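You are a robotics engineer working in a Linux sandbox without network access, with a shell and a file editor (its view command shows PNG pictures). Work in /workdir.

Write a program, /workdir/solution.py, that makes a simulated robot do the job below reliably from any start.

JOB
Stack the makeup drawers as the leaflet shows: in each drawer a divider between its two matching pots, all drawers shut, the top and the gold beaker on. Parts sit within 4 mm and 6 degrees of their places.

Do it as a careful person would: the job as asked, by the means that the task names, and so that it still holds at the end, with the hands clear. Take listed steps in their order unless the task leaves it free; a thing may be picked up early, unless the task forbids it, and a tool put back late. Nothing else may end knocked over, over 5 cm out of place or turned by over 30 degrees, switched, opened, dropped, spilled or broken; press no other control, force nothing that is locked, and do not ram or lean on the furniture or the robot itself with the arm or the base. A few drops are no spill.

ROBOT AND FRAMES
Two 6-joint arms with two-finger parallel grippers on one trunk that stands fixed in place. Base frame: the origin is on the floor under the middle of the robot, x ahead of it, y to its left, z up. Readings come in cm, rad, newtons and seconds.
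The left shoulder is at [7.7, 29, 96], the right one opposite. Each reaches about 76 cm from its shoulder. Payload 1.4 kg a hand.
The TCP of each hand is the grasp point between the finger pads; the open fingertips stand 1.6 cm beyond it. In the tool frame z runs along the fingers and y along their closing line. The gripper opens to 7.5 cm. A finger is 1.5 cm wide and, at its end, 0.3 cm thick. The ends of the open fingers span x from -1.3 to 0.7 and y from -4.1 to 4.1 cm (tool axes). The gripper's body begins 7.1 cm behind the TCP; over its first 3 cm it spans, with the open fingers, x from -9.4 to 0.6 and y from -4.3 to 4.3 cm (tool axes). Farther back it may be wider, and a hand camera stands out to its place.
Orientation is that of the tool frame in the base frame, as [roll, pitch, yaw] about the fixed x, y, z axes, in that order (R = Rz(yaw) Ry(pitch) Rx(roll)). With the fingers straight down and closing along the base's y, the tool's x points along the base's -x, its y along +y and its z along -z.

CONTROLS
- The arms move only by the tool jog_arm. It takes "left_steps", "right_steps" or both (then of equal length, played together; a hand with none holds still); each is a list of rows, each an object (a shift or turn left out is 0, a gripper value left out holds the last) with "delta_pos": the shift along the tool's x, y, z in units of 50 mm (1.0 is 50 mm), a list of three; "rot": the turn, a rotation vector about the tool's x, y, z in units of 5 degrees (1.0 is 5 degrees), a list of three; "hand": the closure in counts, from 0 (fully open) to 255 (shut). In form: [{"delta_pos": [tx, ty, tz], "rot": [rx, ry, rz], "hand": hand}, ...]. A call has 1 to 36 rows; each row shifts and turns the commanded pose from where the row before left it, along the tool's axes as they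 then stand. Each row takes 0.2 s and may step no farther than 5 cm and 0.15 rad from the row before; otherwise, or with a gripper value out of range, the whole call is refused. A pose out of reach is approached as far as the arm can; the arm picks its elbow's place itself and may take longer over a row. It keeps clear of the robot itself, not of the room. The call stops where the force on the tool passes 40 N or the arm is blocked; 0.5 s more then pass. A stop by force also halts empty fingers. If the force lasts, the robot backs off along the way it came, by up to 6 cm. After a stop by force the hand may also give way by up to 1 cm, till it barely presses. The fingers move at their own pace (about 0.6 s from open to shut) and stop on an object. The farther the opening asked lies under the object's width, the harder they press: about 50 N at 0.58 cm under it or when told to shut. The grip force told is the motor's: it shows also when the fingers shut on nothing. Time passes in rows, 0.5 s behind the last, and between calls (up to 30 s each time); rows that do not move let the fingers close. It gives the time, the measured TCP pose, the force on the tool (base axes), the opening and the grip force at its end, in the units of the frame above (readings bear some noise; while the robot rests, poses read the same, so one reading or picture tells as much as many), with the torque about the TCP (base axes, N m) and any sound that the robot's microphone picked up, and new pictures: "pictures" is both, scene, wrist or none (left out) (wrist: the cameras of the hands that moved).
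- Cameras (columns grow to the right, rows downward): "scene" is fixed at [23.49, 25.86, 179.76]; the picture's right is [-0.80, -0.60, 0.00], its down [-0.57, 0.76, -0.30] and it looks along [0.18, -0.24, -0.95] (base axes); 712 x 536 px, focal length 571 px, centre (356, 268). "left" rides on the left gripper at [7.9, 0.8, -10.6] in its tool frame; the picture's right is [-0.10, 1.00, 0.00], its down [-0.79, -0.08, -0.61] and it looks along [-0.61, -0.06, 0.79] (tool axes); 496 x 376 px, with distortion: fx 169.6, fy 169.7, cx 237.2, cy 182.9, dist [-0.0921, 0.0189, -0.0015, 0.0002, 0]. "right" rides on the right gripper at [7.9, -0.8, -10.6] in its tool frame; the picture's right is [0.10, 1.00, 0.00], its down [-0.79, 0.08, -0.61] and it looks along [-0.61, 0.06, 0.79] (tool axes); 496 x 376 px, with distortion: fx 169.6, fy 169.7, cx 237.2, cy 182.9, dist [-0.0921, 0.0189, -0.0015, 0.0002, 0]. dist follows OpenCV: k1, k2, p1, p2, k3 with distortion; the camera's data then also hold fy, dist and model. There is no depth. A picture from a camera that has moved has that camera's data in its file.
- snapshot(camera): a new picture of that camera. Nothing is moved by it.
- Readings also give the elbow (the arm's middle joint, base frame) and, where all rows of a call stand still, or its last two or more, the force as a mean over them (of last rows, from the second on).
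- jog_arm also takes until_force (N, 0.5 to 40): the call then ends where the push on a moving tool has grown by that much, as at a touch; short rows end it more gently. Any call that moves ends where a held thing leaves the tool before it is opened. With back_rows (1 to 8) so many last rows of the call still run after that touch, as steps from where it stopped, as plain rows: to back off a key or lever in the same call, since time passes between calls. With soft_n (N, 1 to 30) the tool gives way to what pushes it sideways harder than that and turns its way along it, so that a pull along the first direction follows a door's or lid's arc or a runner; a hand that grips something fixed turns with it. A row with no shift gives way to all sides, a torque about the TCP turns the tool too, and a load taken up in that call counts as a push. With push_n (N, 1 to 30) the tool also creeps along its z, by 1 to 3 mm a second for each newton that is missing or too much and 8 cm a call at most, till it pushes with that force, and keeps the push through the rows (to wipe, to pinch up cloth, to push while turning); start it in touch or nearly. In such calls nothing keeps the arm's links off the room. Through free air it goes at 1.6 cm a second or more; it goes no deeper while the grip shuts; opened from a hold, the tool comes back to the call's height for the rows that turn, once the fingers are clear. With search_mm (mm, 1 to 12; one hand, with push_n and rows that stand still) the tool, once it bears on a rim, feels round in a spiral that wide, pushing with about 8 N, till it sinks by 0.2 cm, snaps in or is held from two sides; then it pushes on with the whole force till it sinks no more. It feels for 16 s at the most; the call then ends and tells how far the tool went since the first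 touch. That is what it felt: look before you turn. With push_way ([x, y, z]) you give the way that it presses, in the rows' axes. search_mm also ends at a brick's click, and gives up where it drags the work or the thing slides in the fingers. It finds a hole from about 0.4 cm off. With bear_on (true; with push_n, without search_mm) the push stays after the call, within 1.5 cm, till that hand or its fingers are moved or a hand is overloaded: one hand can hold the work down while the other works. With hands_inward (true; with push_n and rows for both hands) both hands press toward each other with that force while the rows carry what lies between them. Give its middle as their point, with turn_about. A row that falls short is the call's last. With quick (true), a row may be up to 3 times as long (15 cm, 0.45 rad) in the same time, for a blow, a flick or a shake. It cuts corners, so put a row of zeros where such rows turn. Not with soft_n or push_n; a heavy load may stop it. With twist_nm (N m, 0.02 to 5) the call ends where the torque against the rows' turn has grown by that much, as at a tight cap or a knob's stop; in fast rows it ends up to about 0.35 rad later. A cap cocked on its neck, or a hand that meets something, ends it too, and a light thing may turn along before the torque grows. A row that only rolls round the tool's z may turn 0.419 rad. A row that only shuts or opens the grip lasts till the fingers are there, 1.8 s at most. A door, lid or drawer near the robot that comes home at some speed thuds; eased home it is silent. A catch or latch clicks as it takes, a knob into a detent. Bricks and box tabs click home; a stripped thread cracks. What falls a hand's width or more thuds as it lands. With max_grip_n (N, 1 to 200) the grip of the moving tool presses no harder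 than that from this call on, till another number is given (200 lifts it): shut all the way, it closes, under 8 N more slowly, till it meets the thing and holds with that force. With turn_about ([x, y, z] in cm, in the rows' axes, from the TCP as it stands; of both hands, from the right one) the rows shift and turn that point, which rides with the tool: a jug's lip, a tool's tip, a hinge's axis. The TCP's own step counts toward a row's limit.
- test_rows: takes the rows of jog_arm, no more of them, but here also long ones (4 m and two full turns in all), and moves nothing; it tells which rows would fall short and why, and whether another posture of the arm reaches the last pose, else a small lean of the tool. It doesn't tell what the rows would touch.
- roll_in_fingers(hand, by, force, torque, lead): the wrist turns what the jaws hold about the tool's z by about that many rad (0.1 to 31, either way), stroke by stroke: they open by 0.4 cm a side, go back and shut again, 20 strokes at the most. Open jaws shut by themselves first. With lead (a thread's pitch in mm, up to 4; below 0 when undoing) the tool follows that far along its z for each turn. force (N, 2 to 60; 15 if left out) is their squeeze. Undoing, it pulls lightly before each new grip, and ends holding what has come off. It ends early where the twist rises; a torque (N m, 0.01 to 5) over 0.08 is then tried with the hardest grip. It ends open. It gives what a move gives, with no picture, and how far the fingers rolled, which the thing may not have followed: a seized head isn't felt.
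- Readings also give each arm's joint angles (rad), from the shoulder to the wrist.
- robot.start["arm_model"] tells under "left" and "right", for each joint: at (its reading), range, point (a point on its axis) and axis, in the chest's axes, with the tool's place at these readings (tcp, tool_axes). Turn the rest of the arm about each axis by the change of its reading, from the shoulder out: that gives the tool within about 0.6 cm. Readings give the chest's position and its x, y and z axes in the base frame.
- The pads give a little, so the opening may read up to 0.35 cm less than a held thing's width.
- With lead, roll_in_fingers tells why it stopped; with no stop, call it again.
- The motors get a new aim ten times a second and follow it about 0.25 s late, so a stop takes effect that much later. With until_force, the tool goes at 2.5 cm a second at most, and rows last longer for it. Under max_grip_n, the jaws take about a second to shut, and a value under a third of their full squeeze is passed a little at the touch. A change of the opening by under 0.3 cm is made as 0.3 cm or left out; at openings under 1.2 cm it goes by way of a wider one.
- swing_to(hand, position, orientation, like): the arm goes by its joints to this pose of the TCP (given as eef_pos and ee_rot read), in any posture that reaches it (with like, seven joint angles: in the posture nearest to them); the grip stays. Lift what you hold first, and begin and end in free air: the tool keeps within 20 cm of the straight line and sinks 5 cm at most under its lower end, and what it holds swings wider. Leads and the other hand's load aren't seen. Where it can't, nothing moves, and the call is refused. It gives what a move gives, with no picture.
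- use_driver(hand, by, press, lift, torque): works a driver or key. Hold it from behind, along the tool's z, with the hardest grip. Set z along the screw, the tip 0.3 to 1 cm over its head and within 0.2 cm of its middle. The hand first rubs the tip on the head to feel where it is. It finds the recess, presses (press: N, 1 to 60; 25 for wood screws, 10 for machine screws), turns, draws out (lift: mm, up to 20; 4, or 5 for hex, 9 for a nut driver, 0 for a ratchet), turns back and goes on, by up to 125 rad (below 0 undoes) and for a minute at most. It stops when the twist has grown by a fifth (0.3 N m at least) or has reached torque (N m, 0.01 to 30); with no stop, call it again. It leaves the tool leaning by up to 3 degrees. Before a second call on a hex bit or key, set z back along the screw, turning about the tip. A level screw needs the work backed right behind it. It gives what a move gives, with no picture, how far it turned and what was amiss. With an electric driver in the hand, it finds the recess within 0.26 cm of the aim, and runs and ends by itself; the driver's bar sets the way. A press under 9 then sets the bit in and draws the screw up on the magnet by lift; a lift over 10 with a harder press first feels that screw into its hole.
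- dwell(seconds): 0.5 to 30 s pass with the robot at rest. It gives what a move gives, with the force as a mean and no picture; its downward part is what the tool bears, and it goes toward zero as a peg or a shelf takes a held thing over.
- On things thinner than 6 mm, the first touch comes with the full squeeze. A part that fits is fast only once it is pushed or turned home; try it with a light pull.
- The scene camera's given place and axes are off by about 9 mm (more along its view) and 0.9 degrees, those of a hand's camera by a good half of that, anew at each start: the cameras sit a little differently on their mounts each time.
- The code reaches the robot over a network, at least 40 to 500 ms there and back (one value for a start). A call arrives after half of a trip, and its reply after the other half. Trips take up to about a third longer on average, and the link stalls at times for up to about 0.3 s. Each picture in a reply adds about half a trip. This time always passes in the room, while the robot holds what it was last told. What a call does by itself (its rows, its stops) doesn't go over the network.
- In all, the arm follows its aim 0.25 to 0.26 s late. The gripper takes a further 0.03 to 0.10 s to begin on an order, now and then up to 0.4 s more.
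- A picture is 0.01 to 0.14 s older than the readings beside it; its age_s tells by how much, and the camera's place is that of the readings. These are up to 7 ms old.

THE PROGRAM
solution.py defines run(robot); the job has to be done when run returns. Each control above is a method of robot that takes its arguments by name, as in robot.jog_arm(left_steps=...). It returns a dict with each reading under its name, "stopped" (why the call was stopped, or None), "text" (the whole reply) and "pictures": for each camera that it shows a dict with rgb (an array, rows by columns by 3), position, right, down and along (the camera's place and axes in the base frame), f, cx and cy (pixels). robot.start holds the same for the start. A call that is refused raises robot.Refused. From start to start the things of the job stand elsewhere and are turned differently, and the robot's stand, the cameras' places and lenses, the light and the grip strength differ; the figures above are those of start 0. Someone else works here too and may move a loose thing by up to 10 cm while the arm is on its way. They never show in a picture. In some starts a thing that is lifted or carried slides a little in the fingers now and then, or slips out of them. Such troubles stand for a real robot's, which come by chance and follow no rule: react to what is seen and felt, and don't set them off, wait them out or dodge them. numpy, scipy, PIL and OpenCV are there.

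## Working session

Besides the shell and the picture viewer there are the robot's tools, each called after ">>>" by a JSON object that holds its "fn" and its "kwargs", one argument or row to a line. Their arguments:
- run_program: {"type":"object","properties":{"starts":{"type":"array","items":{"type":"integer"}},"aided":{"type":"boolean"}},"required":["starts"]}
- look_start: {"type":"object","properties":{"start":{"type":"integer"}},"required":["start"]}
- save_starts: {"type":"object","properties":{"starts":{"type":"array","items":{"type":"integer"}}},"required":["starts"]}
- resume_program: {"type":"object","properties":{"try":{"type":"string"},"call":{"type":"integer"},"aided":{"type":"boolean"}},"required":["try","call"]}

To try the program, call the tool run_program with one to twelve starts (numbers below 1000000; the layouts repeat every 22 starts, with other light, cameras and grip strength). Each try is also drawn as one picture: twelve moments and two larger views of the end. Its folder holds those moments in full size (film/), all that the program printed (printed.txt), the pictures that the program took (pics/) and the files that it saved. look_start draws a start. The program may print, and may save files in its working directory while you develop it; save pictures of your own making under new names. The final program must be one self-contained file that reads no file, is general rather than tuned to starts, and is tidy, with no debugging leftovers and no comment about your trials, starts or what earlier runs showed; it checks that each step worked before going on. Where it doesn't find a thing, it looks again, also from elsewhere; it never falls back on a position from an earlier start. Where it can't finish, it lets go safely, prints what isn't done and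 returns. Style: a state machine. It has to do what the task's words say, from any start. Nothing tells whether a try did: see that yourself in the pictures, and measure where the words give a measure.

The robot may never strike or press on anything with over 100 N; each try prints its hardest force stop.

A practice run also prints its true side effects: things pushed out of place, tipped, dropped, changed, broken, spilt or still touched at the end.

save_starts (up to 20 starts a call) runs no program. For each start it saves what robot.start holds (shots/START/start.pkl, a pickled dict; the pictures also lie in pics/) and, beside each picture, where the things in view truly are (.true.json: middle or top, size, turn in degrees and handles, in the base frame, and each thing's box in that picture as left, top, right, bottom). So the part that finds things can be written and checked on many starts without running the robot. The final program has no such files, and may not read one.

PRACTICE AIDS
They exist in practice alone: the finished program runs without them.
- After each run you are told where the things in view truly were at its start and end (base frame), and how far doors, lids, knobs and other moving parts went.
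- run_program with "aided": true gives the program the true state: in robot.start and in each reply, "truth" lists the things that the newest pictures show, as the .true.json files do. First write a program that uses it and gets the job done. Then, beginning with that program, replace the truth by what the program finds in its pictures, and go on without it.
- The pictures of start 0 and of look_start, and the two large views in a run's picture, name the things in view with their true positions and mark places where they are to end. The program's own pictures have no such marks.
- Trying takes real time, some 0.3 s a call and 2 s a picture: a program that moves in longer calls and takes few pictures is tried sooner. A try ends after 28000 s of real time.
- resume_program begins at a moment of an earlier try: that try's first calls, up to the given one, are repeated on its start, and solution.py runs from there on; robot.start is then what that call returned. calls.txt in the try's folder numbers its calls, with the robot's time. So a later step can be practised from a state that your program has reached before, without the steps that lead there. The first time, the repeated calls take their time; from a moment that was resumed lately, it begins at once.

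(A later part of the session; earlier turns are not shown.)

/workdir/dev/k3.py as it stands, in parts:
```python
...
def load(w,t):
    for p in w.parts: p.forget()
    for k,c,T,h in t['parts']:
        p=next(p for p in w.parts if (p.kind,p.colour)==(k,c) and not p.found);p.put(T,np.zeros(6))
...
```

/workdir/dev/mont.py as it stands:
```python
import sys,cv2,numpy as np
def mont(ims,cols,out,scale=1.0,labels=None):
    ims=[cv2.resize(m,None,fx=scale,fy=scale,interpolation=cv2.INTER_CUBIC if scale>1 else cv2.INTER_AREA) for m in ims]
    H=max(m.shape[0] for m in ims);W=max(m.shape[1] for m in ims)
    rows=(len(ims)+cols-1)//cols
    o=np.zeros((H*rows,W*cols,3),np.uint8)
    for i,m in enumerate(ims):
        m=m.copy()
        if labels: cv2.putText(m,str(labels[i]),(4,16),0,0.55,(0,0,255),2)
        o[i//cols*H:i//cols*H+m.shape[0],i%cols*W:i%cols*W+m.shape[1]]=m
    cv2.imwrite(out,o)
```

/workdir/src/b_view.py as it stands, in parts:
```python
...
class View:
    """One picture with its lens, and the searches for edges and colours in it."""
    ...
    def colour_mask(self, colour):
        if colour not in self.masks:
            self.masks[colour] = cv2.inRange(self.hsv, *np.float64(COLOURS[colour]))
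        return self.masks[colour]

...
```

```bash
cd /workdir && cat src/c_arm.py src/b_shapes.py
```

```text
# ---------------------------------------------------------------------------------- arms

FINGERS_DOWN = np.diag([-1.0, 1.0, -1.0])
FULL_OPENING = 7.5


# One finger as rings of corners from its tip back, with its pad in the plane y = 0.
FINGER = np.array([[(front, 0, z), (min(front, 0.55), thick, z), (back, 0.2, z), (back, 0, z)]
                   for z, front, back, thick in ((1.65, 0.4, -0.75, 0.2), (-1.35, 0.75, -3.1, 0.55),
                                                 (-5.1, 0.9, -5.6, 2.2))])


def fingers(points, opening):
    """Points of one finger, placed on both fingers of the tool."""
    return np.stack([(points + Y * opening / 2) * (1, side, 1) for side in (-1, 1)])


def hand_points(opening):
    """Points on the fingers, the gripper's body and the camera, in the tool's frame."""
    along = np.r_[0:1:7j, 1.25:2:4j]
    rings = np.apply_along_axis(lambda values: np.interp(along, range(3), values), 0, FINGER)
    across = np.linspace(0, 1, 5)[:, None, None, None]
    finger = (rings[:, :2] * (1 - across) + rings[:, :1:-1] * across).reshape(-1, 3)
    body = patch(np.r_[-9.4:0.9:9j], np.r_[-4.4:4.4:8j], -6.6)
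    for z in (-8.5, -10.5, -13, -16):
        body += patch((-9.4, 0.9), np.r_[-4.4:4.4:6j], z) + patch((-7, -4.4, -2), (-4.4, 4.4), z)
    camera = [point for z in (-9.6, -12.8) for point in patch((3, 4.7, 6.4, 8.1, 9.8), (-1.6, 0, 1.6), z)]
    return np.vstack([*fingers(finger, opening), body, camera])


# The points behind the fingers lie far apart, so each stands for more room around it.
HAND_GIRTH = np.where(hand_points(0)[:, 2] < -6, 0.8, 0)


class Stopped(Exception):
    """A move could not be made to its end."""


class Linkage:
    """Kinematics of one arm. Angles count from the posture with upright upper arm and fingers down."""

    AXES = np.array([Z, Y, Y, Y, X, Z])

    def __init__(self, start, side):
        model, joints = start['arm_model'][side], [0, 1, 3, 4, 5, 6]
        upright = np.array([0, 0, 1, 1, 1, 0]) * np.pi / 2
        chest = pose(np.array(start['chest axes']).T, start['chest position'])
        moved, points, signs = chest, [], []
        for joint, reading, own_axis in zip(joints, upright, self.AXES):
            point, axis = np.array(model['point'][joint]), np.array(model['axis'][joint])
            points.append(carry(moved, point[None])[0])
            signs.append(np.sign(moved[:3, :3] @ axis @ own_axis))
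            rotation = spin(axis / length(axis), reading - model['at'][joint])
            moved = moved @ pose(rotation, point - rotation @ point)
        points[4] = points[5] = np.r_[points[5][:2], points[4][2]]
        self.foot = points[0]
        self.links = np.diff(points + [carry(moved, np.array([model['tcp']]))[0]], axis=0)
        self.limits = np.sort((np.array(model['range'])[joints] - upright[:, None]) * np.c_[signs])

    def forward(self, angles):
        """The tool's pose, and the twist that each joint gives it per rad."""
        T, twists = pose(place=self.foot), []
        for axis, rotation, link in zip(self.AXES, turn(self.AXES * np.c_[angles]), self.links):
            along = T[:3, :3] @ axis
            twists.append(np.r_[np.cross(T[:3, 3], along), along])
            T = T @ pose(rotation, rotation @ link)
        return T @ pose(FINGERS_DOWN), np.array(twists).T

    def solve(self, T):
        """Joint angles for tool poses, and how much farther the arm could stretch."""
        neck, upper, fore, hand, _, tool = self.links
        rotation = T[..., :3, :3] @ FINGERS_DOWN
        wrist = T[..., :3, 3] - rotation @ tool - self.foot
        heading = np.arctan2(wrist[..., 1], wrist[..., 0])
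        cos, sin = np.cos(heading)[..., None], np.sin(heading)[..., None]
        ahead = cos * rotation[..., 0, :] + sin * rotation[..., 1, :]
        aside = cos * rotation[..., 1, :] - sin * rotation[..., 0, :]
        pitch = np.arctan2(ahead[..., 2], rotation[..., 2, 2])
        out = length(wrist[..., :2]) - neck[0] - hand[2] * np.sin(pitch)
        up = wrist[..., 2] - neck[2] - hand[2] * np.cos(pitch)
        a, b, span = length(upper), length(fore), np.hypot(out, up)
        bend = np.arccos(np.clip((span ** 2 - a * a - b * b) / (2 * a * b), -1, 1))
        shoulder = np.arctan2(out, up) - np.arctan2(b * np.sin(bend), a + b * np.cos(bend))
        elbow = bend - np.arctan2(fore[0], fore[2])
        angles = np.stack([heading, shoulder, elbow, pitch - shoulder - elbow,
                           -np.arcsin(np.clip(aside[..., 2], -1, 1)),
                           np.arctan2(aside[..., 0], aside[..., 1])], -1)
        return angles, a + b - span


class Arm:
    """One arm: sends it rows, and tells where its tool and camera truly are."""

    USUAL_ANGLES = np.array([0, 0.55, -0.2, -0.55, 0, 0])
    USUAL_FRICTION = np.array([0.14, 0.4, 0.16, 0.17, 0.24, 0.16]) * DEG
    PLAY = 0.125 * DEG

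    def __init__(self, robot, side, estimate):
        self.robot, self.side, self.estimate = robot, side, estimate
        self.linkage = Linkage(robot.start, side)
        # Joint errors are an offset, a gain and a ripple, plus a drift that changes with each move.
        self.joint_slot = estimate.add(np.r_[2, 2, 2, 2.5, 2.5, 2.5, [1.2] * 6, [0.3] * 12] * DEG)
        self.drift_slot = estimate.add(np.full(6, 0.1 * DEG))
        self.foot_slot = estimate.add(spread(0.8, 0.5))
        self.mount_slot = estimate.add(spread(1.0, 0.4))
        self.reading = self.aim = self.pose_in(robot.start)
        self.angles = self.linkage.solve(self.reading)[0]
        self.opening = robot.start[side + '_width']
        self.mount = inverse(self.reading) @ View(robot.start['pictures'][side]).told
        self.lag = 0.0
        self.sag, self.friction = 0.25 * DEG * np.eye(6)[1], self.USUAL_FRICTION
        self.held = None

    def pose_in(self, reply):
        rotation = Rotation.from_euler('xyz', reply[self.side + '_ee_rot']).as_matrix()
        return pose(rotation, reply[self.side + '_eef_pos'])

    def joint_terms(self, angles):
        return np.stack([np.ones_like(angles), angles - self.USUAL_ANGLES, np.sin(2 * angles), np.cos(2 * angles)], -2)

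    def joint_errors(self, angles):
        mean = self.estimate.mean
        smooth = (self.joint_terms(angles) * mean[self.joint_slot].reshape(4, 6)).sum(-2)
        return smooth + mean[self.drift_slot] + self.lag * np.eye(6)[0]

    def foot_error(self):
        foot = pose(place=self.linkage.foot)
        return foot @ from_twist(self.estimate.mean[self.foot_slot]) @ inverse(foot)

    def locate(self):
        """The true pose of the tool, and its Jacobian in the filter."""
        T, twists = self.linkage.forward(self.angles + self.joint_errors(self.angles))
        by_term = np.hstack([twists * terms for terms in self.joint_terms(self.angles)])
        jacobian = self.estimate.jacobian(self.joint_slot, by_term)
        jacobian[:, self.drift_slot], jacobian[:, self.foot_slot] = twists, adjoint(pose(place=self.linkage.foot))
        return self.foot_error() @ T, jacobian

    @property
    def tool(self):
        return self.locate()[0]

    def camera(self):
        T, jacobian = self.locate()
        T = T @ self.mount @ from_twist(self.estimate.mean[self.mount_slot])
        jacobian[:, self.mount_slot] = adjoint(T)
        return T, jacobian

    def angles_for(self, goals):
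        """What the joints read when the tool is truly at the goals, and the slack to the limits of reach."""
        true, spare = self.linkage.solve(inverse(self.foot_error()) @ goals)
        angles = true - self.joint_errors(true - self.joint_errors(true))
        low, high = self.linkage.limits.T
        return angles, np.minimum(np.minimum(angles - low, high - angles).min(-1), spare / 12)

    def take_in(self, reply):
        self.reading = self.pose_in(reply)
        self.opening = reply[self.side + '_width']
        angles = self.linkage.solve(self.reading)[0]
        keep = np.exp(-np.abs(angles - self.angles).sum() / 0.6)
        jitter = np.hypot([0.06, 0.04, 0.04, 0.05, 0.05, 0.08], 0.1 * (1 - keep)) * DEG
        self.estimate.fade(self.drift_slot, 0.8 * keep, np.diag(jitter ** 2))
        self.lag = np.clip(self.lag - (angles[0] - self.angles[0]), -self.PLAY, self.PLAY)
        self.angles = angles

    def play(self, aims, opening=None, look=False, **options):
        """Runs through commanded poses, a row or more for each. Returns the last reply."""
        rows = []
        for far in list(aims) + [aims[-1]] * look:
            for aim in line(self.aim, far, 4.5, 0.14):
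                twist = to_twist(inverse(self.aim) @ aim)
                rows.append({'delta_pos': (twist[:3] / 5).tolist(), 'rot': (twist[3:] / DEG / 5).tolist()})
                self.aim = aim
        if opening is not None:
            rows[0]['hand'] = int(round(255 * (1 - min(opening, FULL_OPENING) / FULL_OPENING)))
        while rows:
            now, rows = rows[:36], rows[36:]
            if look and not rows:
                options['pictures'] = 'wrist'
            reply = self.robot.jog_arm(**{self.side + '_steps': now}, **options)
            self.take_in(reply)
            if reply['stopped']:
                self.aim = self.reading
                raise Stopped(reply['stopped'])
        return reply

    def follow(self, goals, learn=0.35, **options):
        """Moves the tool through true poses, leading each joint by its sag, friction and play.

        In free air the given share of the miss at the end is learnt; in touch it should be 0.
        """
        angles, slack = self.angles_for(np.array(goals))
        if slack[-1] < -0.02 or slack.min() < -0.2:
            raise Stopped('out of reach')
        ways = np.tanh(np.diff(angles, axis=0, prepend=[self.angles]) * len(goals) / (0.1 * DEG))
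        angles[:, 0] += np.abs(ways[:, 0]) * self.lag + ways[:, 0] * self.PLAY
        reply = self.play([self.linkage.forward(row)[0] for row in angles - self.sag + ways * self.friction], **options)
        if learn and self.tool[2, 3] > goals[-1][2, 3] + 1.3 and reply[self.side + '_contact_force'][2] > 7:
            raise Stopped('something is in the way')
        miss = np.clip(self.angles - angles[-1], -2.5 * DEG, 2.5 * DEG)
        self.sag = self.sag + learn * miss
        self.friction = np.clip(self.friction - min(learn, 1 - learn) / 3 * miss * ways[-1],
                                0.6 * self.USUAL_FRICTION, 2 * self.USUAL_FRICTION)
        return reply

    def grip(self, opening, **options):
        return self.play([self.aim], opening=opening, **options)

# ---------------------------------------------------------------------------------- the parts' shapes
# A part's origin is the middle of its foot, x runs along its front and the front faces -y.

LEVEL = 4.6
PLINTH = 1.2
FRAME_FLOOR = 0.45
DRAWER_FLOOR = 0.28
RACK_SLOTS = (-4, 0, 4)
ROUND = 24
FEWEST_POINTS = 16


def outline(corners, z):
    return [((*a, z), (*b, z)) for a, b in zip(corners, corners[1:] + corners[:1])]


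def uprights(corners, low, high):
    return [((*corner, low), (*corner, high)) for corner in corners]


def oblong(x, y, middle=(0, 0)):
    return [(middle[0] + i * x, middle[1] + j * y) for i, j in ((-1, -1), (1, -1), (1, 1), (-1, 1))]


def ring(radius, middle=(0, 0), count=36):
    angles = np.arange(count) * 2 * np.pi / count
    return list(zip(middle[0] + radius * np.cos(angles), middle[1] + radius * np.sin(angles)))


def block_edges(corners, low, high):
    return outline(corners, low) + outline(corners, high) + uprights(corners, low, high)


def round_solids(radius, low, high):
    return [((-radius * np.cos(a), -radius * np.sin(a), low), (radius * np.cos(a), radius * np.sin(a), high))
            for a in np.array([18, 45, 72]) * DEG]


def patch(xs, ys, z):
    return [(x, y, z) for x in xs for y in ys]


class Shape:
    """Edges and colour patches to see a part by, solid boxes to keep clear of, and how many turns look alike."""

    def __init__(self, edges, solids, patches, turns=1):
        edges = np.array(edges, float)
        along = edges[:, 1] - edges[:, 0]
        counts = np.maximum(5 if turns == 2 else 1, (length(along) / 0.35).astype(int))
        share = np.concatenate([np.arange(1, n + 1) / (n + 1) for n in counts])
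        owner = np.repeat(np.arange(len(edges)), counts)
        self.points = edges[owner, 0] + along[owner] * share[:, None]
        self.directions = along[owner] / length(along[owner])[:, None]
        self.fewest = FEWEST_POINTS if turns == ROUND else max(FEWEST_POINTS, len(owner) // 10)
        self.solids = np.array(solids, float)
        self.size = np.abs(self.solids).max((0, 1))
        self.foot = np.array([(*corner, 0) for corner in oblong(*self.solids[:, 1, :2].max(0))])
        xs, ys = (np.linspace(-half, half, int(half) + 2) for half in self.size[:2])
        self.underside = np.array(patch(xs, ys, 0))
        self.patches = {colour: np.array(points, float) for colour, points in patches.items()}
        self.turns = turns

    def depth_in(self, points, margins):
        """How far points would have to rise to clear the solids, when those are wider by the points' margins."""
        depth = np.full(points.shape[:-1], -np.inf)
        margins = np.broadcast_to(margins, depth.shape)[..., None]
        near = (np.abs(points[..., :2]) < self.size[:2] + margins).all(-1)
        close, margins = points[near][:, None], margins[near][:, None]
        over = (close[..., :2] > self.solids[:, 0, :2] - margins) & (close[..., :2] < self.solids[:, 1, :2] + margins)
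        depth[near] = np.where(over.all(-1), self.solids[:, 1, 2] - close[..., 2], -np.inf).max(-1)
        return depth

    def edges_from(self, eye):
        """Which points lie on an edge as seen from there. A round wall has an upright one where the eye grazes it."""
        if self.turns != ROUND:
            return True
        outward, ray = self.points[:, :2], eye[:2] - self.points[:, :2]
        facing = (outward * ray).sum(1) / length(outward) / length(ray)
        on_top = self.points[:, 2] > self.size[2] - 0.01
        return np.where(self.directions[:, 2] > 0.9, np.abs(facing) < 0.09, on_top | (facing > 0))

    def hides(self, points, eye, margin):
        """Which of the points lie behind a solid that has grown by the margin."""
        ray = eye - points
        ray = np.where(np.abs(ray) < 1e-9, 1e-9, ray)
        near = (self.solids[:, None, 0] - margin - points) / ray
        far = (self.solids[:, None, 1] + margin - points) / ray
        enter, leave = np.minimum(near, far).max(-1), np.maximum(near, far).min(-1)
        return ((leave > np.maximum(enter, 0)) & (enter < 1)).any(0)


def drawer_shape():
    x, y, z, wall = 5.78, 3.885, 3.48, 0.265
    inside = oblong(x - wall, y - wall)
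    edges = block_edges(oblong(x, y), 0, z) + outline(inside, z)
    solids = [((-x, -y, 0), (x, y, DRAWER_FLOOR)), ((-x, -y, 0), (wall - x, y, z)), ((x - wall, -y, 0), (x, y, z)),
              ((-x, -y, 0), (x, wall - y, z)), ((-x, y - wall, 0), (x, y, z)),
              ((-0.52, -y, 0), (0.52, -3.25, 3.2)), ((-0.52, 3.25, 0), (0.52, y, 3.2)),
              ((-0.4, -5.4, 1.2), (0.4, -4.6, 2.0))]
    return Shape(edges, solids, {'own': patch((-4.6, -2, 2, 4.6), (-2.8, 0, 2.8), z)})


def frame_shape(foot=0.0):
    x, y, z, side, back, floor = 7.07, 4.235, foot + 4.5, 1.19, 0.58, foot + FRAME_FLOOR
    walls = [(-x, -y), (side - x, -y), (side - x, y - back), (x - side, y - back), (x - side, -y),
             (x, -y), (x, y), (-x, y)]
    edges = (outline(walls, z) + uprights(walls, floor, z) + outline(oblong(x, y), foot)
             + outline(walls[1:5], floor))
    solids = [((-x, -y, foot), (x, y, floor)), ((-x, -y, foot), (side - x, y, z)),
              ((x - side, -y, foot), (x, y, z)), ((-x, y - back, foot), (x, y, z))]
    solids += [((pin - 0.25, -1.72, z), (pin + 0.25, -1.22, z + 0.85)) for pin in (-6.5, 6.5)]
    patches = {'own': patch((-6.5, 6.5), (-3.5, 0.5, 2, 3.5), z) + patch((-4, 0, 4), (-2, 2), floor)}
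    if foot:
        edges += outline(oblong(7.81, 5.01), 0) + outline(oblong(7.81, 5.01), foot - 0.1)
        solids.append(((-7.81, -5.01, 0), (7.81, 5.01, foot - 0.1)))
        patches['white'] = (patch((-6, -3, 0, 3, 6), (-4.7, 4.7), foot) + patch((-7.5, 7.5), (-3, 0, 3), foot))
    return Shape(edges, solids, patches)


def top_shape():
    x, y, z, fin = 7.08, 4.26, 1.28, 3.62
    edges = (block_edges(oblong(x, y), 0, z) + block_edges(oblong(0.275, 2.95), z, fin)
             + outline(ring(2.28, (-3.3, 0)), z) + outline(oblong(2.22, 3.21, (3.3, 0)), z))
    solids = [((-x, -y, 0), (x, y, z)), ((-0.275, -2.95, 0), (0.275, 2.95, fin))]
    return Shape(edges, solids, {'own': patch((-6.3, -3.3, 3.3, 6.3), (-3.5, 0, 3.5), z)})


def divider_shape():
    x, y, z = 0.2, 3.55, 3.1
    return Shape(block_edges(oblong(x, y), 0, z), [((-x, -y, 0), (x, y, z))],
                 {'own': patch((0,), (-3.1, -2.4, -1.7, 1.7, 2.4, 3.1), z)}, turns=2)


def rack_shape(filled=()):
    x, y, z = 5.2, 2.0, 1.15
    edges, solids = block_edges(oblong(x, y), 0, z), [((-x, -y, 0), (x, y, z))]
    for slot in filled:
        edges += block_edges(oblong(0.2, 3.55, (slot, 0)), 0.4, 3.5)
        solids.append(((slot - 0.2, -3.55, 0.4), (slot + 0.2, 3.55, 3.5)))
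    return Shape(edges, solids,
                 {'own': patch((-4.8, -2.7, -2, -1.3, 1.3, 2, 2.7, 4.8), (-1.3, 0, 1.3), z),
                  'green': patch((-2.5, -1.5, 1.5, 2.5), (-3.2, 3.2), 0) + patch((-6.5, 6.5), (-1, 1), 0),
                  'white': patch(RACK_SLOTS, (-3, -1, 1, 3), 3.2)}, turns=2)


def pot_shape():
    radius, z = 1.92, 2.67
    edges = (outline(ring(radius), z) + outline(ring(radius), 1.57) + outline(ring(1.88), 0.08)
             + uprights(ring(radius), 0.2, 2.5))
    return Shape(edges, round_solids(radius - 0.05, 0, z), {'own': [(*point, z) for point in ring(1.4, count=12)]}, ROUND)


def beaker_shape():
    radius, z = 2.15, 7.0
    edges = block_edges(ring(radius), 0, z) + outline(ring(radius - 0.25), z)
    return Shape(edges, round_solids(radius - 0.05, 0, z), {'own': [(*point, z) for point in ring(1.5, count=12)]}, ROUND)


SHAPES = {'base': frame_shape(PLINTH), 'frame': frame_shape(), 'top': top_shape(), 'drawer': drawer_shape(),
          'rack': rack_shape(RACK_SLOTS), 'bare rack': rack_shape(), 'divider': divider_shape(),
          'pot': pot_shape(), 'beaker': beaker_shape()}
```

```bash
cd /workdir && cat src/a_basics.py src/b_view.py; cat dev/harness.py; cat dev/mat.py dev/p1.py
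```

```text
"""Builds the drawer tower of the leaflet with a two-armed robot.

Parts are found in the scene picture and followed in the hand cameras by their edges. One Kalman
filter holds the parts' poses together with the errors of both arms and all cameras. A state
machine fetches each part, guides it home by sight, and checks the result before it goes on.
Lengths are in cm and angles in rad. A pose is a 4 x 4 matrix, a twist is (shift, turn).
"""
import itertools

import cv2
import numpy as np
from scipy.spatial.transform import Rotation

DEG = np.pi / 180
X, Y, Z = np.eye(3)
MAT_TOP = 74.8
TABLE_TOP = 74.0


# ---------------------------------------------------------------------------------- geometry

def turn(vector):
    """Rotation matrices of one or many rotation vectors."""
    vector = np.array(vector, float)
    return Rotation.from_rotvec(vector.reshape(-1, 3)).as_matrix().reshape(vector.shape + (3,))


def spin(axis, angle):
    return turn(np.multiply.outer(angle, axis))


def pose(rotation=np.eye(3), place=(0, 0, 0)):
    """One pose, or an array of poses where rotation or place is an array."""
    place = np.asarray(place, float)
    result = np.zeros(np.broadcast_shapes(rotation.shape[:-2], place.shape[:-1]) + (4, 4))
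    result[..., :3, :3], result[..., :3, 3], result[..., 3, 3] = rotation, place, 1
    return result


def shift(x=0.0, y=0.0, z=0.0):
    return pose(place=(x, y, z))


def raised(T, height):
    return pose(T[..., :3, :3], T[..., :3, 3] + np.multiply.outer(height, Z))


def inverse(T):
    back = np.swapaxes(T[..., :3, :3], -1, -2)
    return pose(back, -(back @ T[..., :3, 3:])[..., 0])


def carry(T, points):
    """The points (n x 3) as moved by one pose or by each of many."""
    return points @ np.swapaxes(T[..., :3, :3], -1, -2) + T[..., None, :3, 3]


def from_twist(twist):
    return pose(turn(twist[..., 3:]), twist[..., :3])


def to_twist(T):
    return np.r_[T[:3, 3], Rotation.from_matrix(T[:3, :3]).as_rotvec()]


def adjoint(T):
    """Maps a twist in the frame T to the frame that T is given in."""
    result = np.kron(np.eye(2), T[:3, :3])
    result[:3, 3:] = np.cross(T[:3, 3], T[:3, :3].T).T
    return result


def yaw_of(T):
    return np.arctan2(T[1, 0], T[0, 0])


def tilt_of(T):
    return np.arccos(np.clip(T[2, 2], -1, 1))


def length(vectors):
    return np.linalg.norm(vectors, axis=-1)


def nearest_rotation(matrix):
    u, _, v = np.linalg.svd(matrix)
    return u @ v


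def spread(shifts, turns):
    """Standard deviations of a twist from those of its shifts and of its turns in degrees."""
    return np.r_[np.ones(3) * shifts, np.ones(3) * turns * DEG]


def line(start, end, step, turn_step=0.1):
    """Evenly spaced poses on the straight way from one pose to another, without the first."""
    twist = to_twist(inverse(start) @ end)
    count = int(max(length(twist[:3]) / step, length(twist[3:]) / turn_step)) + 1
    return list(start @ from_twist(np.outer(np.arange(1, count + 1) / count, twist)))


class Filter:
    """Mean and covariance of all that is estimated."""

    def __init__(self, size=320):
        self.mean = np.zeros(size)
        self.cov = np.zeros((size, size))
        self.used = 0

    def add(self, sd):
        slot = slice(self.used, self.used + len(sd))
        self.used = slot.stop
        self.reset(slot, sd)
        return slot

    def reset(self, slot, sd):
        self.fade(slot, 0, np.diag(np.square(sd)))

    def fade(self, slot, keep, fresh):
        """Keeps a share of the values in the slot and adds a fresh covariance."""
        self.mean[slot] *= keep
        self.cov[slot] *= keep
        self.cov[:, slot] *= keep
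        self.cov[slot, slot] += fresh

    def remap(self, slot, matrix):
        self.mean[slot] = matrix @ self.mean[slot]
        self.cov[slot] = matrix @ self.cov[slot]
        self.cov[:, slot] = self.cov[:, slot] @ matrix.T

    def jacobian(self, slot, block):
        result = np.zeros((len(block), len(self.mean)))
        result[:, slot] = block
        return result

    def spread_of(self, jacobian):
        return jacobian @ self.cov @ jacobian.T

    def absorb(self, jacobian, before, change, after):
        """A quantity with the covariance `before` was found to differ by `change`, now with `after`."""
        gain = np.linalg.solve(before, jacobian @ self.cov).T
        self.mean += gain @ change
        self.cov -= gain @ (before - after) @ gain.T
        self.cov = (self.cov + self.cov.T) / 2


# ---------------------------------------------------------------------------------- pictures

EDGE_BLURS = (6, 4, 2.5, 1.3)
EDGE_BINS = 12
EDGE_NOISE = 1.0
MAT_COLOUR = np.float32([116, 132, 112])
# The least and the greatest hue, saturation and brightness.
COLOURS = {'yellow': ((39, 0.35, 0.15), (66, 1, 9)), 'blue': ((190, 0.25, 0.15), (230, 1, 9)),
           'pink': ((315, 0.18, 0.25), (355, 0.65, 9)), 'wood': ((25, 0.345, 0.1), (39, 0.7, 9)),
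           'gold': ((14, 0.58, 0.02), (50, 1, 9)), 'brass': ((22, 0.33, 0.1), (62, 1, 9)),
           'white': ((0, 0, 0.42), (360, 0.17, 9)), 'black': ((0, 0, 0), (360, 0.5, 0.3)),
           'green': ((80, 0.08, 0.2), (150, 0.3, 9))}


class View:
    """One picture with its lens, and the searches for edges and colours in it."""

    def __init__(self, picture):
        self.image = self.balanced(picture['rgb'].astype(np.float32))
        self.size = np.array(self.image.shape[1::-1])
        self.focal = np.array([picture['f'], picture.get('fy', picture['f'])])
        self.middle = np.array([picture['cx'], picture['cy']])
        self.distortion = list(picture.get('dist', (0, 0, 0, 0)))[:4]
        axes = np.array([picture['right'], picture['down'], picture['along']]).T
        self.told = pose(nearest_rotation(axes), picture['position'])
        self.covered = np.zeros(self.image.shape[:2], np.uint8)
        self.hsv = cv2.cvtColor(cv2.GaussianBlur(self.image, (0, 0), 0.7) / 255, cv2.COLOR_RGB2HSV)
        self.ridges, self.maps, self.masks = None, {}, {}
        self.random = np.random.default_rng(0)

    @staticmethod
    def balanced(image):
        """The picture with its colour cast and brightness set by the green mat."""
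        small = cv2.resize(image, None, fx=0.25, fy=0.25, interpolation=cv2.INTER_AREA)
        mat = cv2.inRange(cv2.cvtColor(small / 255, cv2.COLOR_RGB2HSV), (55, 0.07, 0.25), (185, 0.35, 0.95)) > 0
        return image * (MAT_COLOUR / np.median(small[mat], axis=0)) if mat.mean() > 0.008 else image

    def project(self, points):
        """Pixels of points that are given in the camera's frame."""
        depth = np.maximum(points[..., 2], 0.5)
        x, y = points[..., 0] / depth, points[..., 1] / depth
        k1, k2, p1, p2 = self.distortion
        r2 = x * x + y * y
        scale = 1 + r2 * (k1 + k2 * r2) + 2 * (p1 * y + p2 * x)
        return np.stack([x * scale + p2 * r2, y * scale + p1 * r2], -1) * self.focal + self.middle

    def rays(self, pixels):
        lens = np.array([[self.focal[0], 0, self.middle[0]], [0, self.focal[1], self.middle[1]], [0, 0, 1]])
        flat = cv2.undistortPoints(np.float64(pixels).reshape(-1, 1, 2), lens, np.float64(self.distortion))
        return np.c_[flat[:, 0], np.ones(len(flat))]

    def cells(self, pixels):
        cell = np.clip(pixels + 0.5, 0, self.size - 1).astype(int)
        return cell[..., 1], cell[..., 0]

    def shows(self, points):
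        pixels = self.project(points)
        inside = (pixels > 5).all(-1) & (pixels < self.size - 6).all(-1) & (points[..., 2] > 2.5)
        return inside & (self.covered[self.cells(pixels)] == 0)

    def cover(self, points):
        """Leaves the outline of these points out of all searches."""
        hull = cv2.convexHull(np.clip(self.project(points), -2000, 2000).round().astype(np.int32))
        cv2.fillConvexPoly(self.covered, hull, 1)
        cv2.polylines(self.covered, [hull], True, 1, 5)

    def colour_mask(self, colour):
        if colour not in self.masks:
            self.masks[colour] = cv2.inRange(self.hsv, *np.float64(COLOURS[colour]))
        return self.masks[colour]

    def has_colour(self, colour, points):
        return self.colour_mask(colour)[self.cells(self.project(points))] > 0

    def normals(self, points, directions):
        pixels = self.project(points)
        along = self.project(points + 0.05 * directions) - pixels
        along /= length(along)[..., None] + 1e-9
        return pixels, along[..., ::-1] * (1, -1)

    def edge_map(self, blur):
        """For each direction, how near each pixel is to an edge that runs that way."""
        if self.ridges is None:
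            light = np.log(cv2.GaussianBlur(self.image, (0, 0), 0.8) + 12)
            light = 1.5 * light - 0.92 * light.mean(2, keepdims=True)
            dx, dy = (cv2.Sobel(light, cv2.CV_32F, i, 1 - i) / 8 for i in (1, 0))
            even, odd = (dx * dx - dy * dy).sum(2), 2 * (dx * dy).sum(2)
            power, angle = np.hypot(even, odd), np.arctan2(odd, even) / 2
            row, column = np.indices(power.shape, dtype=np.float32)
            strength = power / (power + 0.04 ** 2) * (self.covered == 0)
            for way in (-1, 1):
                strength *= power >= cv2.remap(power, column + way * np.cos(angle), row + way * np.sin(angle),
                                               cv2.INTER_LINEAR)
            self.ridges = [strength * np.cos(angle - k * np.pi / EDGE_BINS) ** 16 for k in range(EDGE_BINS)]
        if blur not in self.maps:
            disc = cv2.getStructuringElement(cv2.MORPH_ELLIPSE, (2 * int(blur) + 1,) * 2)
            maps = np.array([cv2.GaussianBlur(cv2.dilate(ridge, disc), (0, 0), 0.6 * blur) for ridge in self.ridges])
            self.maps[blur] = maps - 0.6 * maps.mean(0)
        return self.maps[blur]

    def edge_bins(self, points, directions):
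        normal = self.normals(points, directions)[1]
        return np.round(np.arctan2(normal[..., 1], normal[..., 0]) / np.pi * EDGE_BINS).astype(int) % EDGE_BINS

    def edge_score(self, points, bins, blur):
        return self.edge_map(blur)[(bins, *self.cells(self.project(points)))].mean(-1)

    def pixel_jacobian(self, T, points):
        """How the pixels of a body at T move with a twist in its own frame (n x 2 x 6)."""
        pixels = self.project(carry(T @ from_twist(np.eye(7, 6) * 1e-4), points))
        return np.moveaxis(pixels[:6] - pixels[6], 0, -1) / 1e-4

    def seek(self, T, points, directions, cov):
        """The twist, likely under cov, that best lays a body's edges on the picture's. A wide search."""
        chosen = self.random.permutation(len(points))[:140]
        points, directions, root = points[chosen], directions[chosen], np.linalg.cholesky(cov)
        moves = (self.pixel_jacobian(T, points) @ root).reshape(-1, 6)
        stiffness = moves.T @ moves / len(points)
        doubt = np.sqrt(np.trace(stiffness))
        if doubt < 1.2:
            return np.zeros(6)
        bins = self.edge_bins(carry(T, points), directions @ T[:3, :3].T)
        trials = self.random.normal(size=(int(np.clip(250 * doubt, 500, 5000)), 6)) * 1.2
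        trials[0] = 0
        for blur in np.repeat([blur for blur in EDGE_BLURS if blur < max(doubt, 2.6)], 2):
            score = self.edge_score(carry(T @ from_twist(trials @ root.T), points), bins, blur)
            best = trials[np.argsort(0.004 * (trials ** 2).sum(1) - score)[:30]]
            scatter = np.linalg.cholesky(np.linalg.inv(stiffness / (0.35 * blur) ** 2 + 4 * np.eye(6)))
            trials = np.repeat(best, int(np.clip(3 * doubt, 15, 50)), 0)
            trials = np.vstack([best, trials + self.random.normal(size=trials.shape) @ scatter.T])
        return root @ best[0]

    def nearest_edges(self, pixels, normals, reach):
        """How far along each normal the next edge lies, and its contrast."""
        offsets = np.arange(-reach - 1, reach + 1.01, 0.5)
        profile = 0
        for aside in (-1.5, 0, 1.5):
            where = (pixels + aside * normals[:, ::-1] * (1, -1))[:, None] + normals[:, None] * offsets[:, None]
            profile = profile + cv2.remap(self.image, where.astype(np.float32), None, cv2.INTER_CUBIC) / 3
        slope, offsets = length(profile[:, 2:] - profile[:, :-2]), offsets[2:-2]
        before, here, after = slope[:, :-2], slope[:, 1:-1], slope[:, 2:]
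        merit = ((here > before) & (here >= after)) * np.sqrt(here) * np.exp(-0.5 * (offsets / (0.6 * reach)) ** 2)
        pick = np.arange(len(pixels)), merit.argmax(1)
        between = (before - after)[pick] / np.minimum((before - 2 * here + after)[pick], -1e-6) / 4
        return offsets[pick[1]] + np.clip(between, -0.25, 0.25), here[pick] * (merit[pick] > 0)

    def refine(self, T, points, directions, cov, twist):
        """Fits a body's edges closely. Returns its twist from T and that twist's covariance."""
        prior = np.linalg.inv(cov)
        for reach in (3, 3, 2, 2, 2):
            now = T @ from_twist(twist)
            pixels, normals = self.normals(carry(now, points), directions @ now[:3, :3].T)
            miss, contrast = self.nearest_edges(pixels, normals, reach)
            slopes = np.einsum('ni,nij->nj', normals, self.pixel_jacobian(now, points))
            trust = np.clip((contrast - 4) / 20, 0, 1) ** 2 / EDGE_NOISE ** 2
            step = np.zeros(6)
            for _ in range(4):
                weights = trust / (1 + ((miss - slopes @ step) / (0.25 * reach)) ** 2)
                after = np.linalg.inv(prior + slopes.T @ (slopes * weights[:, None]))
                step = after @ (slopes.T @ (weights * miss) - prior @ twist)
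            twist = twist + step
        return twist, after



# ======== development only
import pickle, traceback, os, time as _time
np.set_printoptions(precision=2, suppress=True, linewidth=220)
class Rec:
    def __init__(s, robot): s.r = robot; s.start = robot.start; s.Refused = robot.Refused; s.n = 0; s.pics = 0; s.last = robot.start; s.calls = []
    def __getattr__(s, name):
        if name.startswith('__'): raise AttributeError(name)
        def call(**k):
            r = getattr(s.r, name)(**k); s.n += 1; s.last = r
            s.calls.append((s.n, name, k, {a: b for a, b in r.items() if a not in ('pictures', 'text', 'truth')}))
            if r.get('stopped'): LOG('   STOPPED', r['stopped'])
            if r.get('sound') or 'sound' in r.get('text', '') or 'heard' in r.get('text', ''): LOG('   SOUND', [l for l in r['text'].split('\n') if 'sound' in l or 'heard' in l])
            return r
        return call
_out = None; JOB = None; REC = None; TRACE = []
def LOG(*a): print(*a, file=_out, flush=True)
def _truth(reply):
    H = dict(base=3.3, frame=2.7, top=1.9, drawer=1.8, divider=1.55, pot=1.35, beaker=3.5); o = []
    for t in reply.get('truth', []):
        k = t['name'].split()[-1]
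        if k in H: o.append((k, pose(spin(Z, t['yaw'] * DEG), t['centre']) @ shift(0, .8 * (k == 'drawer'), -H[k]), t['tilt']))
    return o
def _snap(tag, view, eye, reply, cam):
    cv2.imwrite(f'v{REC.n:04d}.jpg', reply['pictures'][cam]['rgb'][..., ::-1], [1, 97])
    TRACE.append(dict(n=REC.n, tag=tag, eye=eye, pic={k: v for k, v in reply['pictures'][cam].items() if k != 'rgb'}, covered=np.packbits(view.covered), truth=reply.get('truth'),
                      parts=[(p.kind, p.colour, p.pose, isinstance(p.holder, Arm)) for p in JOB.world.known()]))
_look = World.look
def look(self, arm, reply):
    view, m = _look(self, arm, reply); j = JOB; s = f" #{REC.n} {STATE[:7]} {arm.side[0]} w{arm.opening:.2f} Fz{reply[arm.side + '_contact_force'][2]:.0f} off{arm.reading[2, 3] - arm.aim[2, 3]:.1f}"
    f = lambda T: '%.1f %.1f %.1f/%.1f %.1f %.1f' % (*to_twist(T)[:3] * 10, *to_twist(T)[3:] / DEG)
    try:
        p = j.plan.part
        if STATE in ('approach', 'grasp') and not arm.held: s += ' T@g ' + f(inverse(p.pose) @ arm.tool @ inverse(j.plan.grip) if 0 else inverse(p.pose @ shift(*j.plan.grip[:3, 3])) @ arm.tool @ inverse(pose(j.plan.grip[:3, :3])))
        elif STATE not in ('survey', 'find_again', 'find_dropped'):
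            s += ' P@g ' + f(inverse(j.target()) @ p.pose)
            if arm.held and STATE in ('lift', 'bring', 'back_out', 'recover'): s += ' hand ' + f(p.relative @ j.plan.grip)
            tr = _truth(reply)
            if tr and j.step.support and j.plan.spot is None:
                near = lambda q: min([t for t in tr if t[0] == q.kind], key=lambda t: length(t[1][:3, 3] - q.pose[:3, 3] - ZOFF[0]))
                a, b = near(p), near(j.step.support.part); ZOFF[0] = b[1][:3, 3] - j.step.support.part.pose[:3, 3]; E = inverse(b[1] @ j.step.seat) @ a[1]
                s += ' TRUE %.1f %.1f %.1f' % tuple(E[:3, 3] * 10) + f" {yaw_of(E) / DEG:.0f} t{a[2]}"
    except Exception: pass
    LOG(s, '|', ' '.join(f'{q.kind[:2]}{"*" * (j.plan is not None and q is j.plan.part)}{x * 100:.0f}' for q, x in m.items() if x is not None and (STATE == 'survey' or x < .35 or j.plan and q is j.plan.part or j.step and j.step.support and q is j.step.support.part)))
    _snap(STATE, view, arm.camera()[0], reply, arm.side)
    return view, m
World.look = look; ZOFF = [np.zeros(3)]
_init = Stopped.__init__
Stopped.__init__ = lambda s, *a: (_init(s, *a), LOG('   RAISED', str(a[0])[:40]))[0]
def _save(name, state):
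    JOB.robot = JOB.world.robot = None
    for a in JOB.world.arms: a.robot = None
    pickle.dump((JOB, state, REC.n), open(name, 'wb')); _attach()
def _attach():
    JOB.robot = JOB.world.robot = REC
    for a in JOB.world.arms: a.robot = REC
def run(robot):
    global _out, JOB, REC, STATE
    _out = open('log.txt', 'w'); REC = Rec(robot)
    import sys, types
    mod = sys.modules.setdefault('sol', types.ModuleType('sol'))
    for k, v in list(globals().items()):
        if isinstance(v, type) and v.__module__ == Job.__module__ and v is not Job: v.__module__ = 'sol'; setattr(mod, k, v)
    Job.__module__ = 'sol'; mod.Job = Job
    if RESUME:
        JOB, name, REC.n = pickle.load(open(RESUME, 'rb')); _attach(); state = getattr(JOB, name)
        for p in JOB.world.parts: p.shape = SHAPES[p.kind.replace('rack', 'bare rack')]
        for a, b in zip(JOB.steps, leaflet()): vars(a).update({k: v for k, v in vars(b).items() if k not in ('part', 'support')})
        JOB.planner.seat_costs = {s: JOB.planner.seat_cost(s) for s in JOB.steps}
    else:
        JOB = Job(REC); state = JOB.survey
    def traced(name, method):
        def wrapper(self):
            global STATE
            STATE = name
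            if name == 'next_step':
                done = sum(s.done for s in self.steps); _save(f'state{done:02d}_{REC.n}.pkl', name)
                if done >= STOP_AFTER: raise KeyboardInterrupt
            extra = ''
            if name == 'approach':
                p = self.plan; extra = f"{self.step} {p.arm.side} at {p.part.pose[:3, 3]} yaw {yaw_of(p.part.pose) / DEG:.0f} grip {p.grip[:3, 3]} tilt {tilt_of(p.grip @ pose(FINGERS_DOWN)) / DEG:.0f} cost {p.cost:.1f} spot {None if p.spot is None else (p.spot[:2, 3], round(yaw_of(p.spot) / DEG))}"
            if extra or name in ('recover', 'give_up', 'find_again', 'finish', 'find_dropped', 'find_tower', 'set_aside', 'let_go'): LOG(name.upper(), extra)
            return method(self)
        return wrapper
    names = list(vars(Job)); helpers = ('target', 'tool_for', 'misplacement', 'candidates')
    import inspect
    for name in names[names.index('survey'):]:
        m = vars(Job)[name]
        if inspect.isfunction(m) and name not in helpers and m.__code__.co_argcount == 1: setattr(Job, name, traced(name, m))
    state = getattr(JOB, state.__name__); t0 = _time.process_time()
    try: JOB.run(state)
    except KeyboardInterrupt: pass
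    except Exception: LOG(traceback.format_exc()); print('CRASH', traceback.format_exc()[-300:])
    LOG('end cpu', round(_time.process_time() - t0), 'site', JOB.planner.site is not None and (JOB.planner.site[:2, 3], round(yaw_of(JOB.planner.site) / DEG)))
    pickle.dump((TRACE, REC.calls), open('trace.pkl', 'wb'))
exec(open('/workdir/dev/lib.py').read())
def scene(run,i=1):
    fs=sorted(glob.glob(run+'/pics/*scene.png'));f=fs[min(i,len(fs)-1)];j=json.load(open(f[:-3]+'json'));return f,j
if __name__=='__main__':
    ims=[]
    for a in sys.argv[1:]:
        run=glob.glob('/workdir/runs/'+a)[0];f,j=scene(run,0);print(f,list(j))
        J,_,_=pickle.load(open(sorted(glob.glob(run+'/state00*'))[0],'rb')) if 0 else (0,0,0)
        im=cv2.imread(f);v=View(dict(j,rgb=im[...,::-1]));g=cv2.morphologyEx(v.colour_mask('green'),cv2.MORPH_OPEN,np.ones((5,5)))
        o=np.clip(v.image,0,255).astype(np.uint8)[...,::-1].copy();o[g>0,1]=220;ims.append(o)
    cv2.imwrite('/workdir/tmp/s.png',np.hstack(ims))
exec(open('/workdir/dev/lib.py').read())
def views(pattern, tags):
    for run in sorted(glob.glob('/workdir/runs/'+pattern)):
        TR=pickle.load(open(run+'/trace.pkl','rb'))[0]
        for t in TR:
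            if t['tag'] in tags: yield run,t
def view_of(run,t):
    v=View(dict(t['pic'],rgb=cv2.imread(f"{run}/v{t['n']:04d}.jpg")[...,::-1]));v.covered=np.unpackbits(t['covered']).reshape(v.covered.shape);return v
if __name__=='__main__':
    rs=np.arange(1.6,2.1,.02);zs=np.arange(-.3,3,.04);acc=np.zeros((len(zs),len(rs)));N=0;fl=np.zeros((len(zs),len(rs)))
    for run,t in views('013*',('grasp','approach')):
        eye=t['eye']
        for k,c,T,h in t['parts']:
            if k!='pot' or h or T[2,3]>75.2 or length(T[:3,3]-eye[:3,3])>21: continue
            e=(inverse(T)@eye)[:3,3];el=np.arctan2(e[2]-1.3,length(e[:2]))
            if el>70*DEG: continue
            v=view_of(run,t);rel=inverse(eye)@T
            if not v.shows(carry(rel,np.array([[0,0,1.]]))).all(): continue
            g=np.log(v.image+12);gx,gy=cv2.Sobel(g,cv2.CV_32F,1,0),cv2.Sobel(g,cv2.CV_32F,0,1);m=np.sqrt((gx**2+gy**2).sum(2))
            a0=np.arctan2(e[1],e[0]);A=a0+np.linspace(-1.2,1.2,25)
            P=np.stack(np.broadcast_arrays(rs[None,:,None]*np.cos(A),rs[None,:,None]*np.sin(A),zs[:,None,None]),-1)
            u=v.project(carry(rel,P.reshape(-1,3))).astype(np.float32).reshape(len(zs)*len(rs),-1,2)
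            acc+=cv2.remap(m,u,None,cv2.INTER_LINEAR).mean(1).reshape(acc.shape);N+=1
            d=np.arccos(1.9/length(e[:2]));A=a0+np.array([-d,d])
            P=np.stack(np.broadcast_arrays(rs[None,:,None]*np.cos(A),rs[None,:,None]*np.sin(A),zs[:,None,None]),-1)
            u=v.project(carry(rel,P.reshape(-1,3))).astype(np.float32).reshape(len(zs)*len(rs),-1,2)
            fl+=cv2.remap(m,u,None,cv2.INTER_LINEAR).mean(1).reshape(acc.shape)
    print(N);acc/=N;fl/=N
    for lo,hi in((-.3,.6),(.9,2.1),(2.2,3)):
        s=(zs>=lo)&(zs<hi);i,j=np.unravel_index(acc[s].argmax(),acc[s].shape);print('ring z',zs[s][i].round(2),'r',rs[j].round(2),acc[s].max().round(2),'| at r1.9: z',zs[s][acc[s][:,15].argmax()].round(2),'at r1.8',zs[s][acc[s][:,10].argmax()].round(2))
    print('flank r by z',[(round(z,1),round(rs[fl[i].argmax()],2)) for i,z in enumerate(zs) if i%6==0])
```

```bash
cd /workdir && ls runs/015_start126/pics | grep scene | head -5; ls runs/015_start126 | head -20; cat > dev/mat.py <<'E'
exec(open('/workdir/dev/lib.py').read())
def scene(run,i=1):
    fs=sorted(glob.glob(run+'/pics/*scene.png'));f=fs[min(i,len(fs)-1)];j=json.load(open(f[:-3]+'json'));return f,j
if __name__=='__main__':
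    ims=[]
    for a in sys.argv[1:]:
        run=glob.glob('/workdir/runs/'+a)[0];f,j=scene(run,1);print(f)
        im=cv2.imread(f);v=View(dict(j,rgb=im[...,::-1]));g=cv2.morphologyEx(v.colour_mask('green'),cv2.MORPH_OPEN,np.ones((5,5)))
        o=np.clip(v.image,0,255).astype(np.uint8)[...,::-1].copy();o[g>0,1]=220;ims.append(o)
    cv2.imwrite('/workdir/tmp/s.png',np.hstack(ims))
E
python dev/mat.py '015_start126' '015_start132'
```

```text
000_scene.json
000_scene.png
005_scene.json
005_scene.png
022_scene.json
calls.txt
film
film.png
log.txt
pics
printed.txt
solution.py
state00_28.pkl
state01_39.pkl
trace.pkl
v0004.jpg
v0006.jpg
v0008.jpg
v0010.jpg
v0013.jpg
v0014.jpg
v0017.jpg
v0018.jpg
v0019.jpg
v0021.jpg
/workdir/runs/015_start126/pics/005_scene.png
/workdir/runs/015_start132/pics/004_scene.png
```

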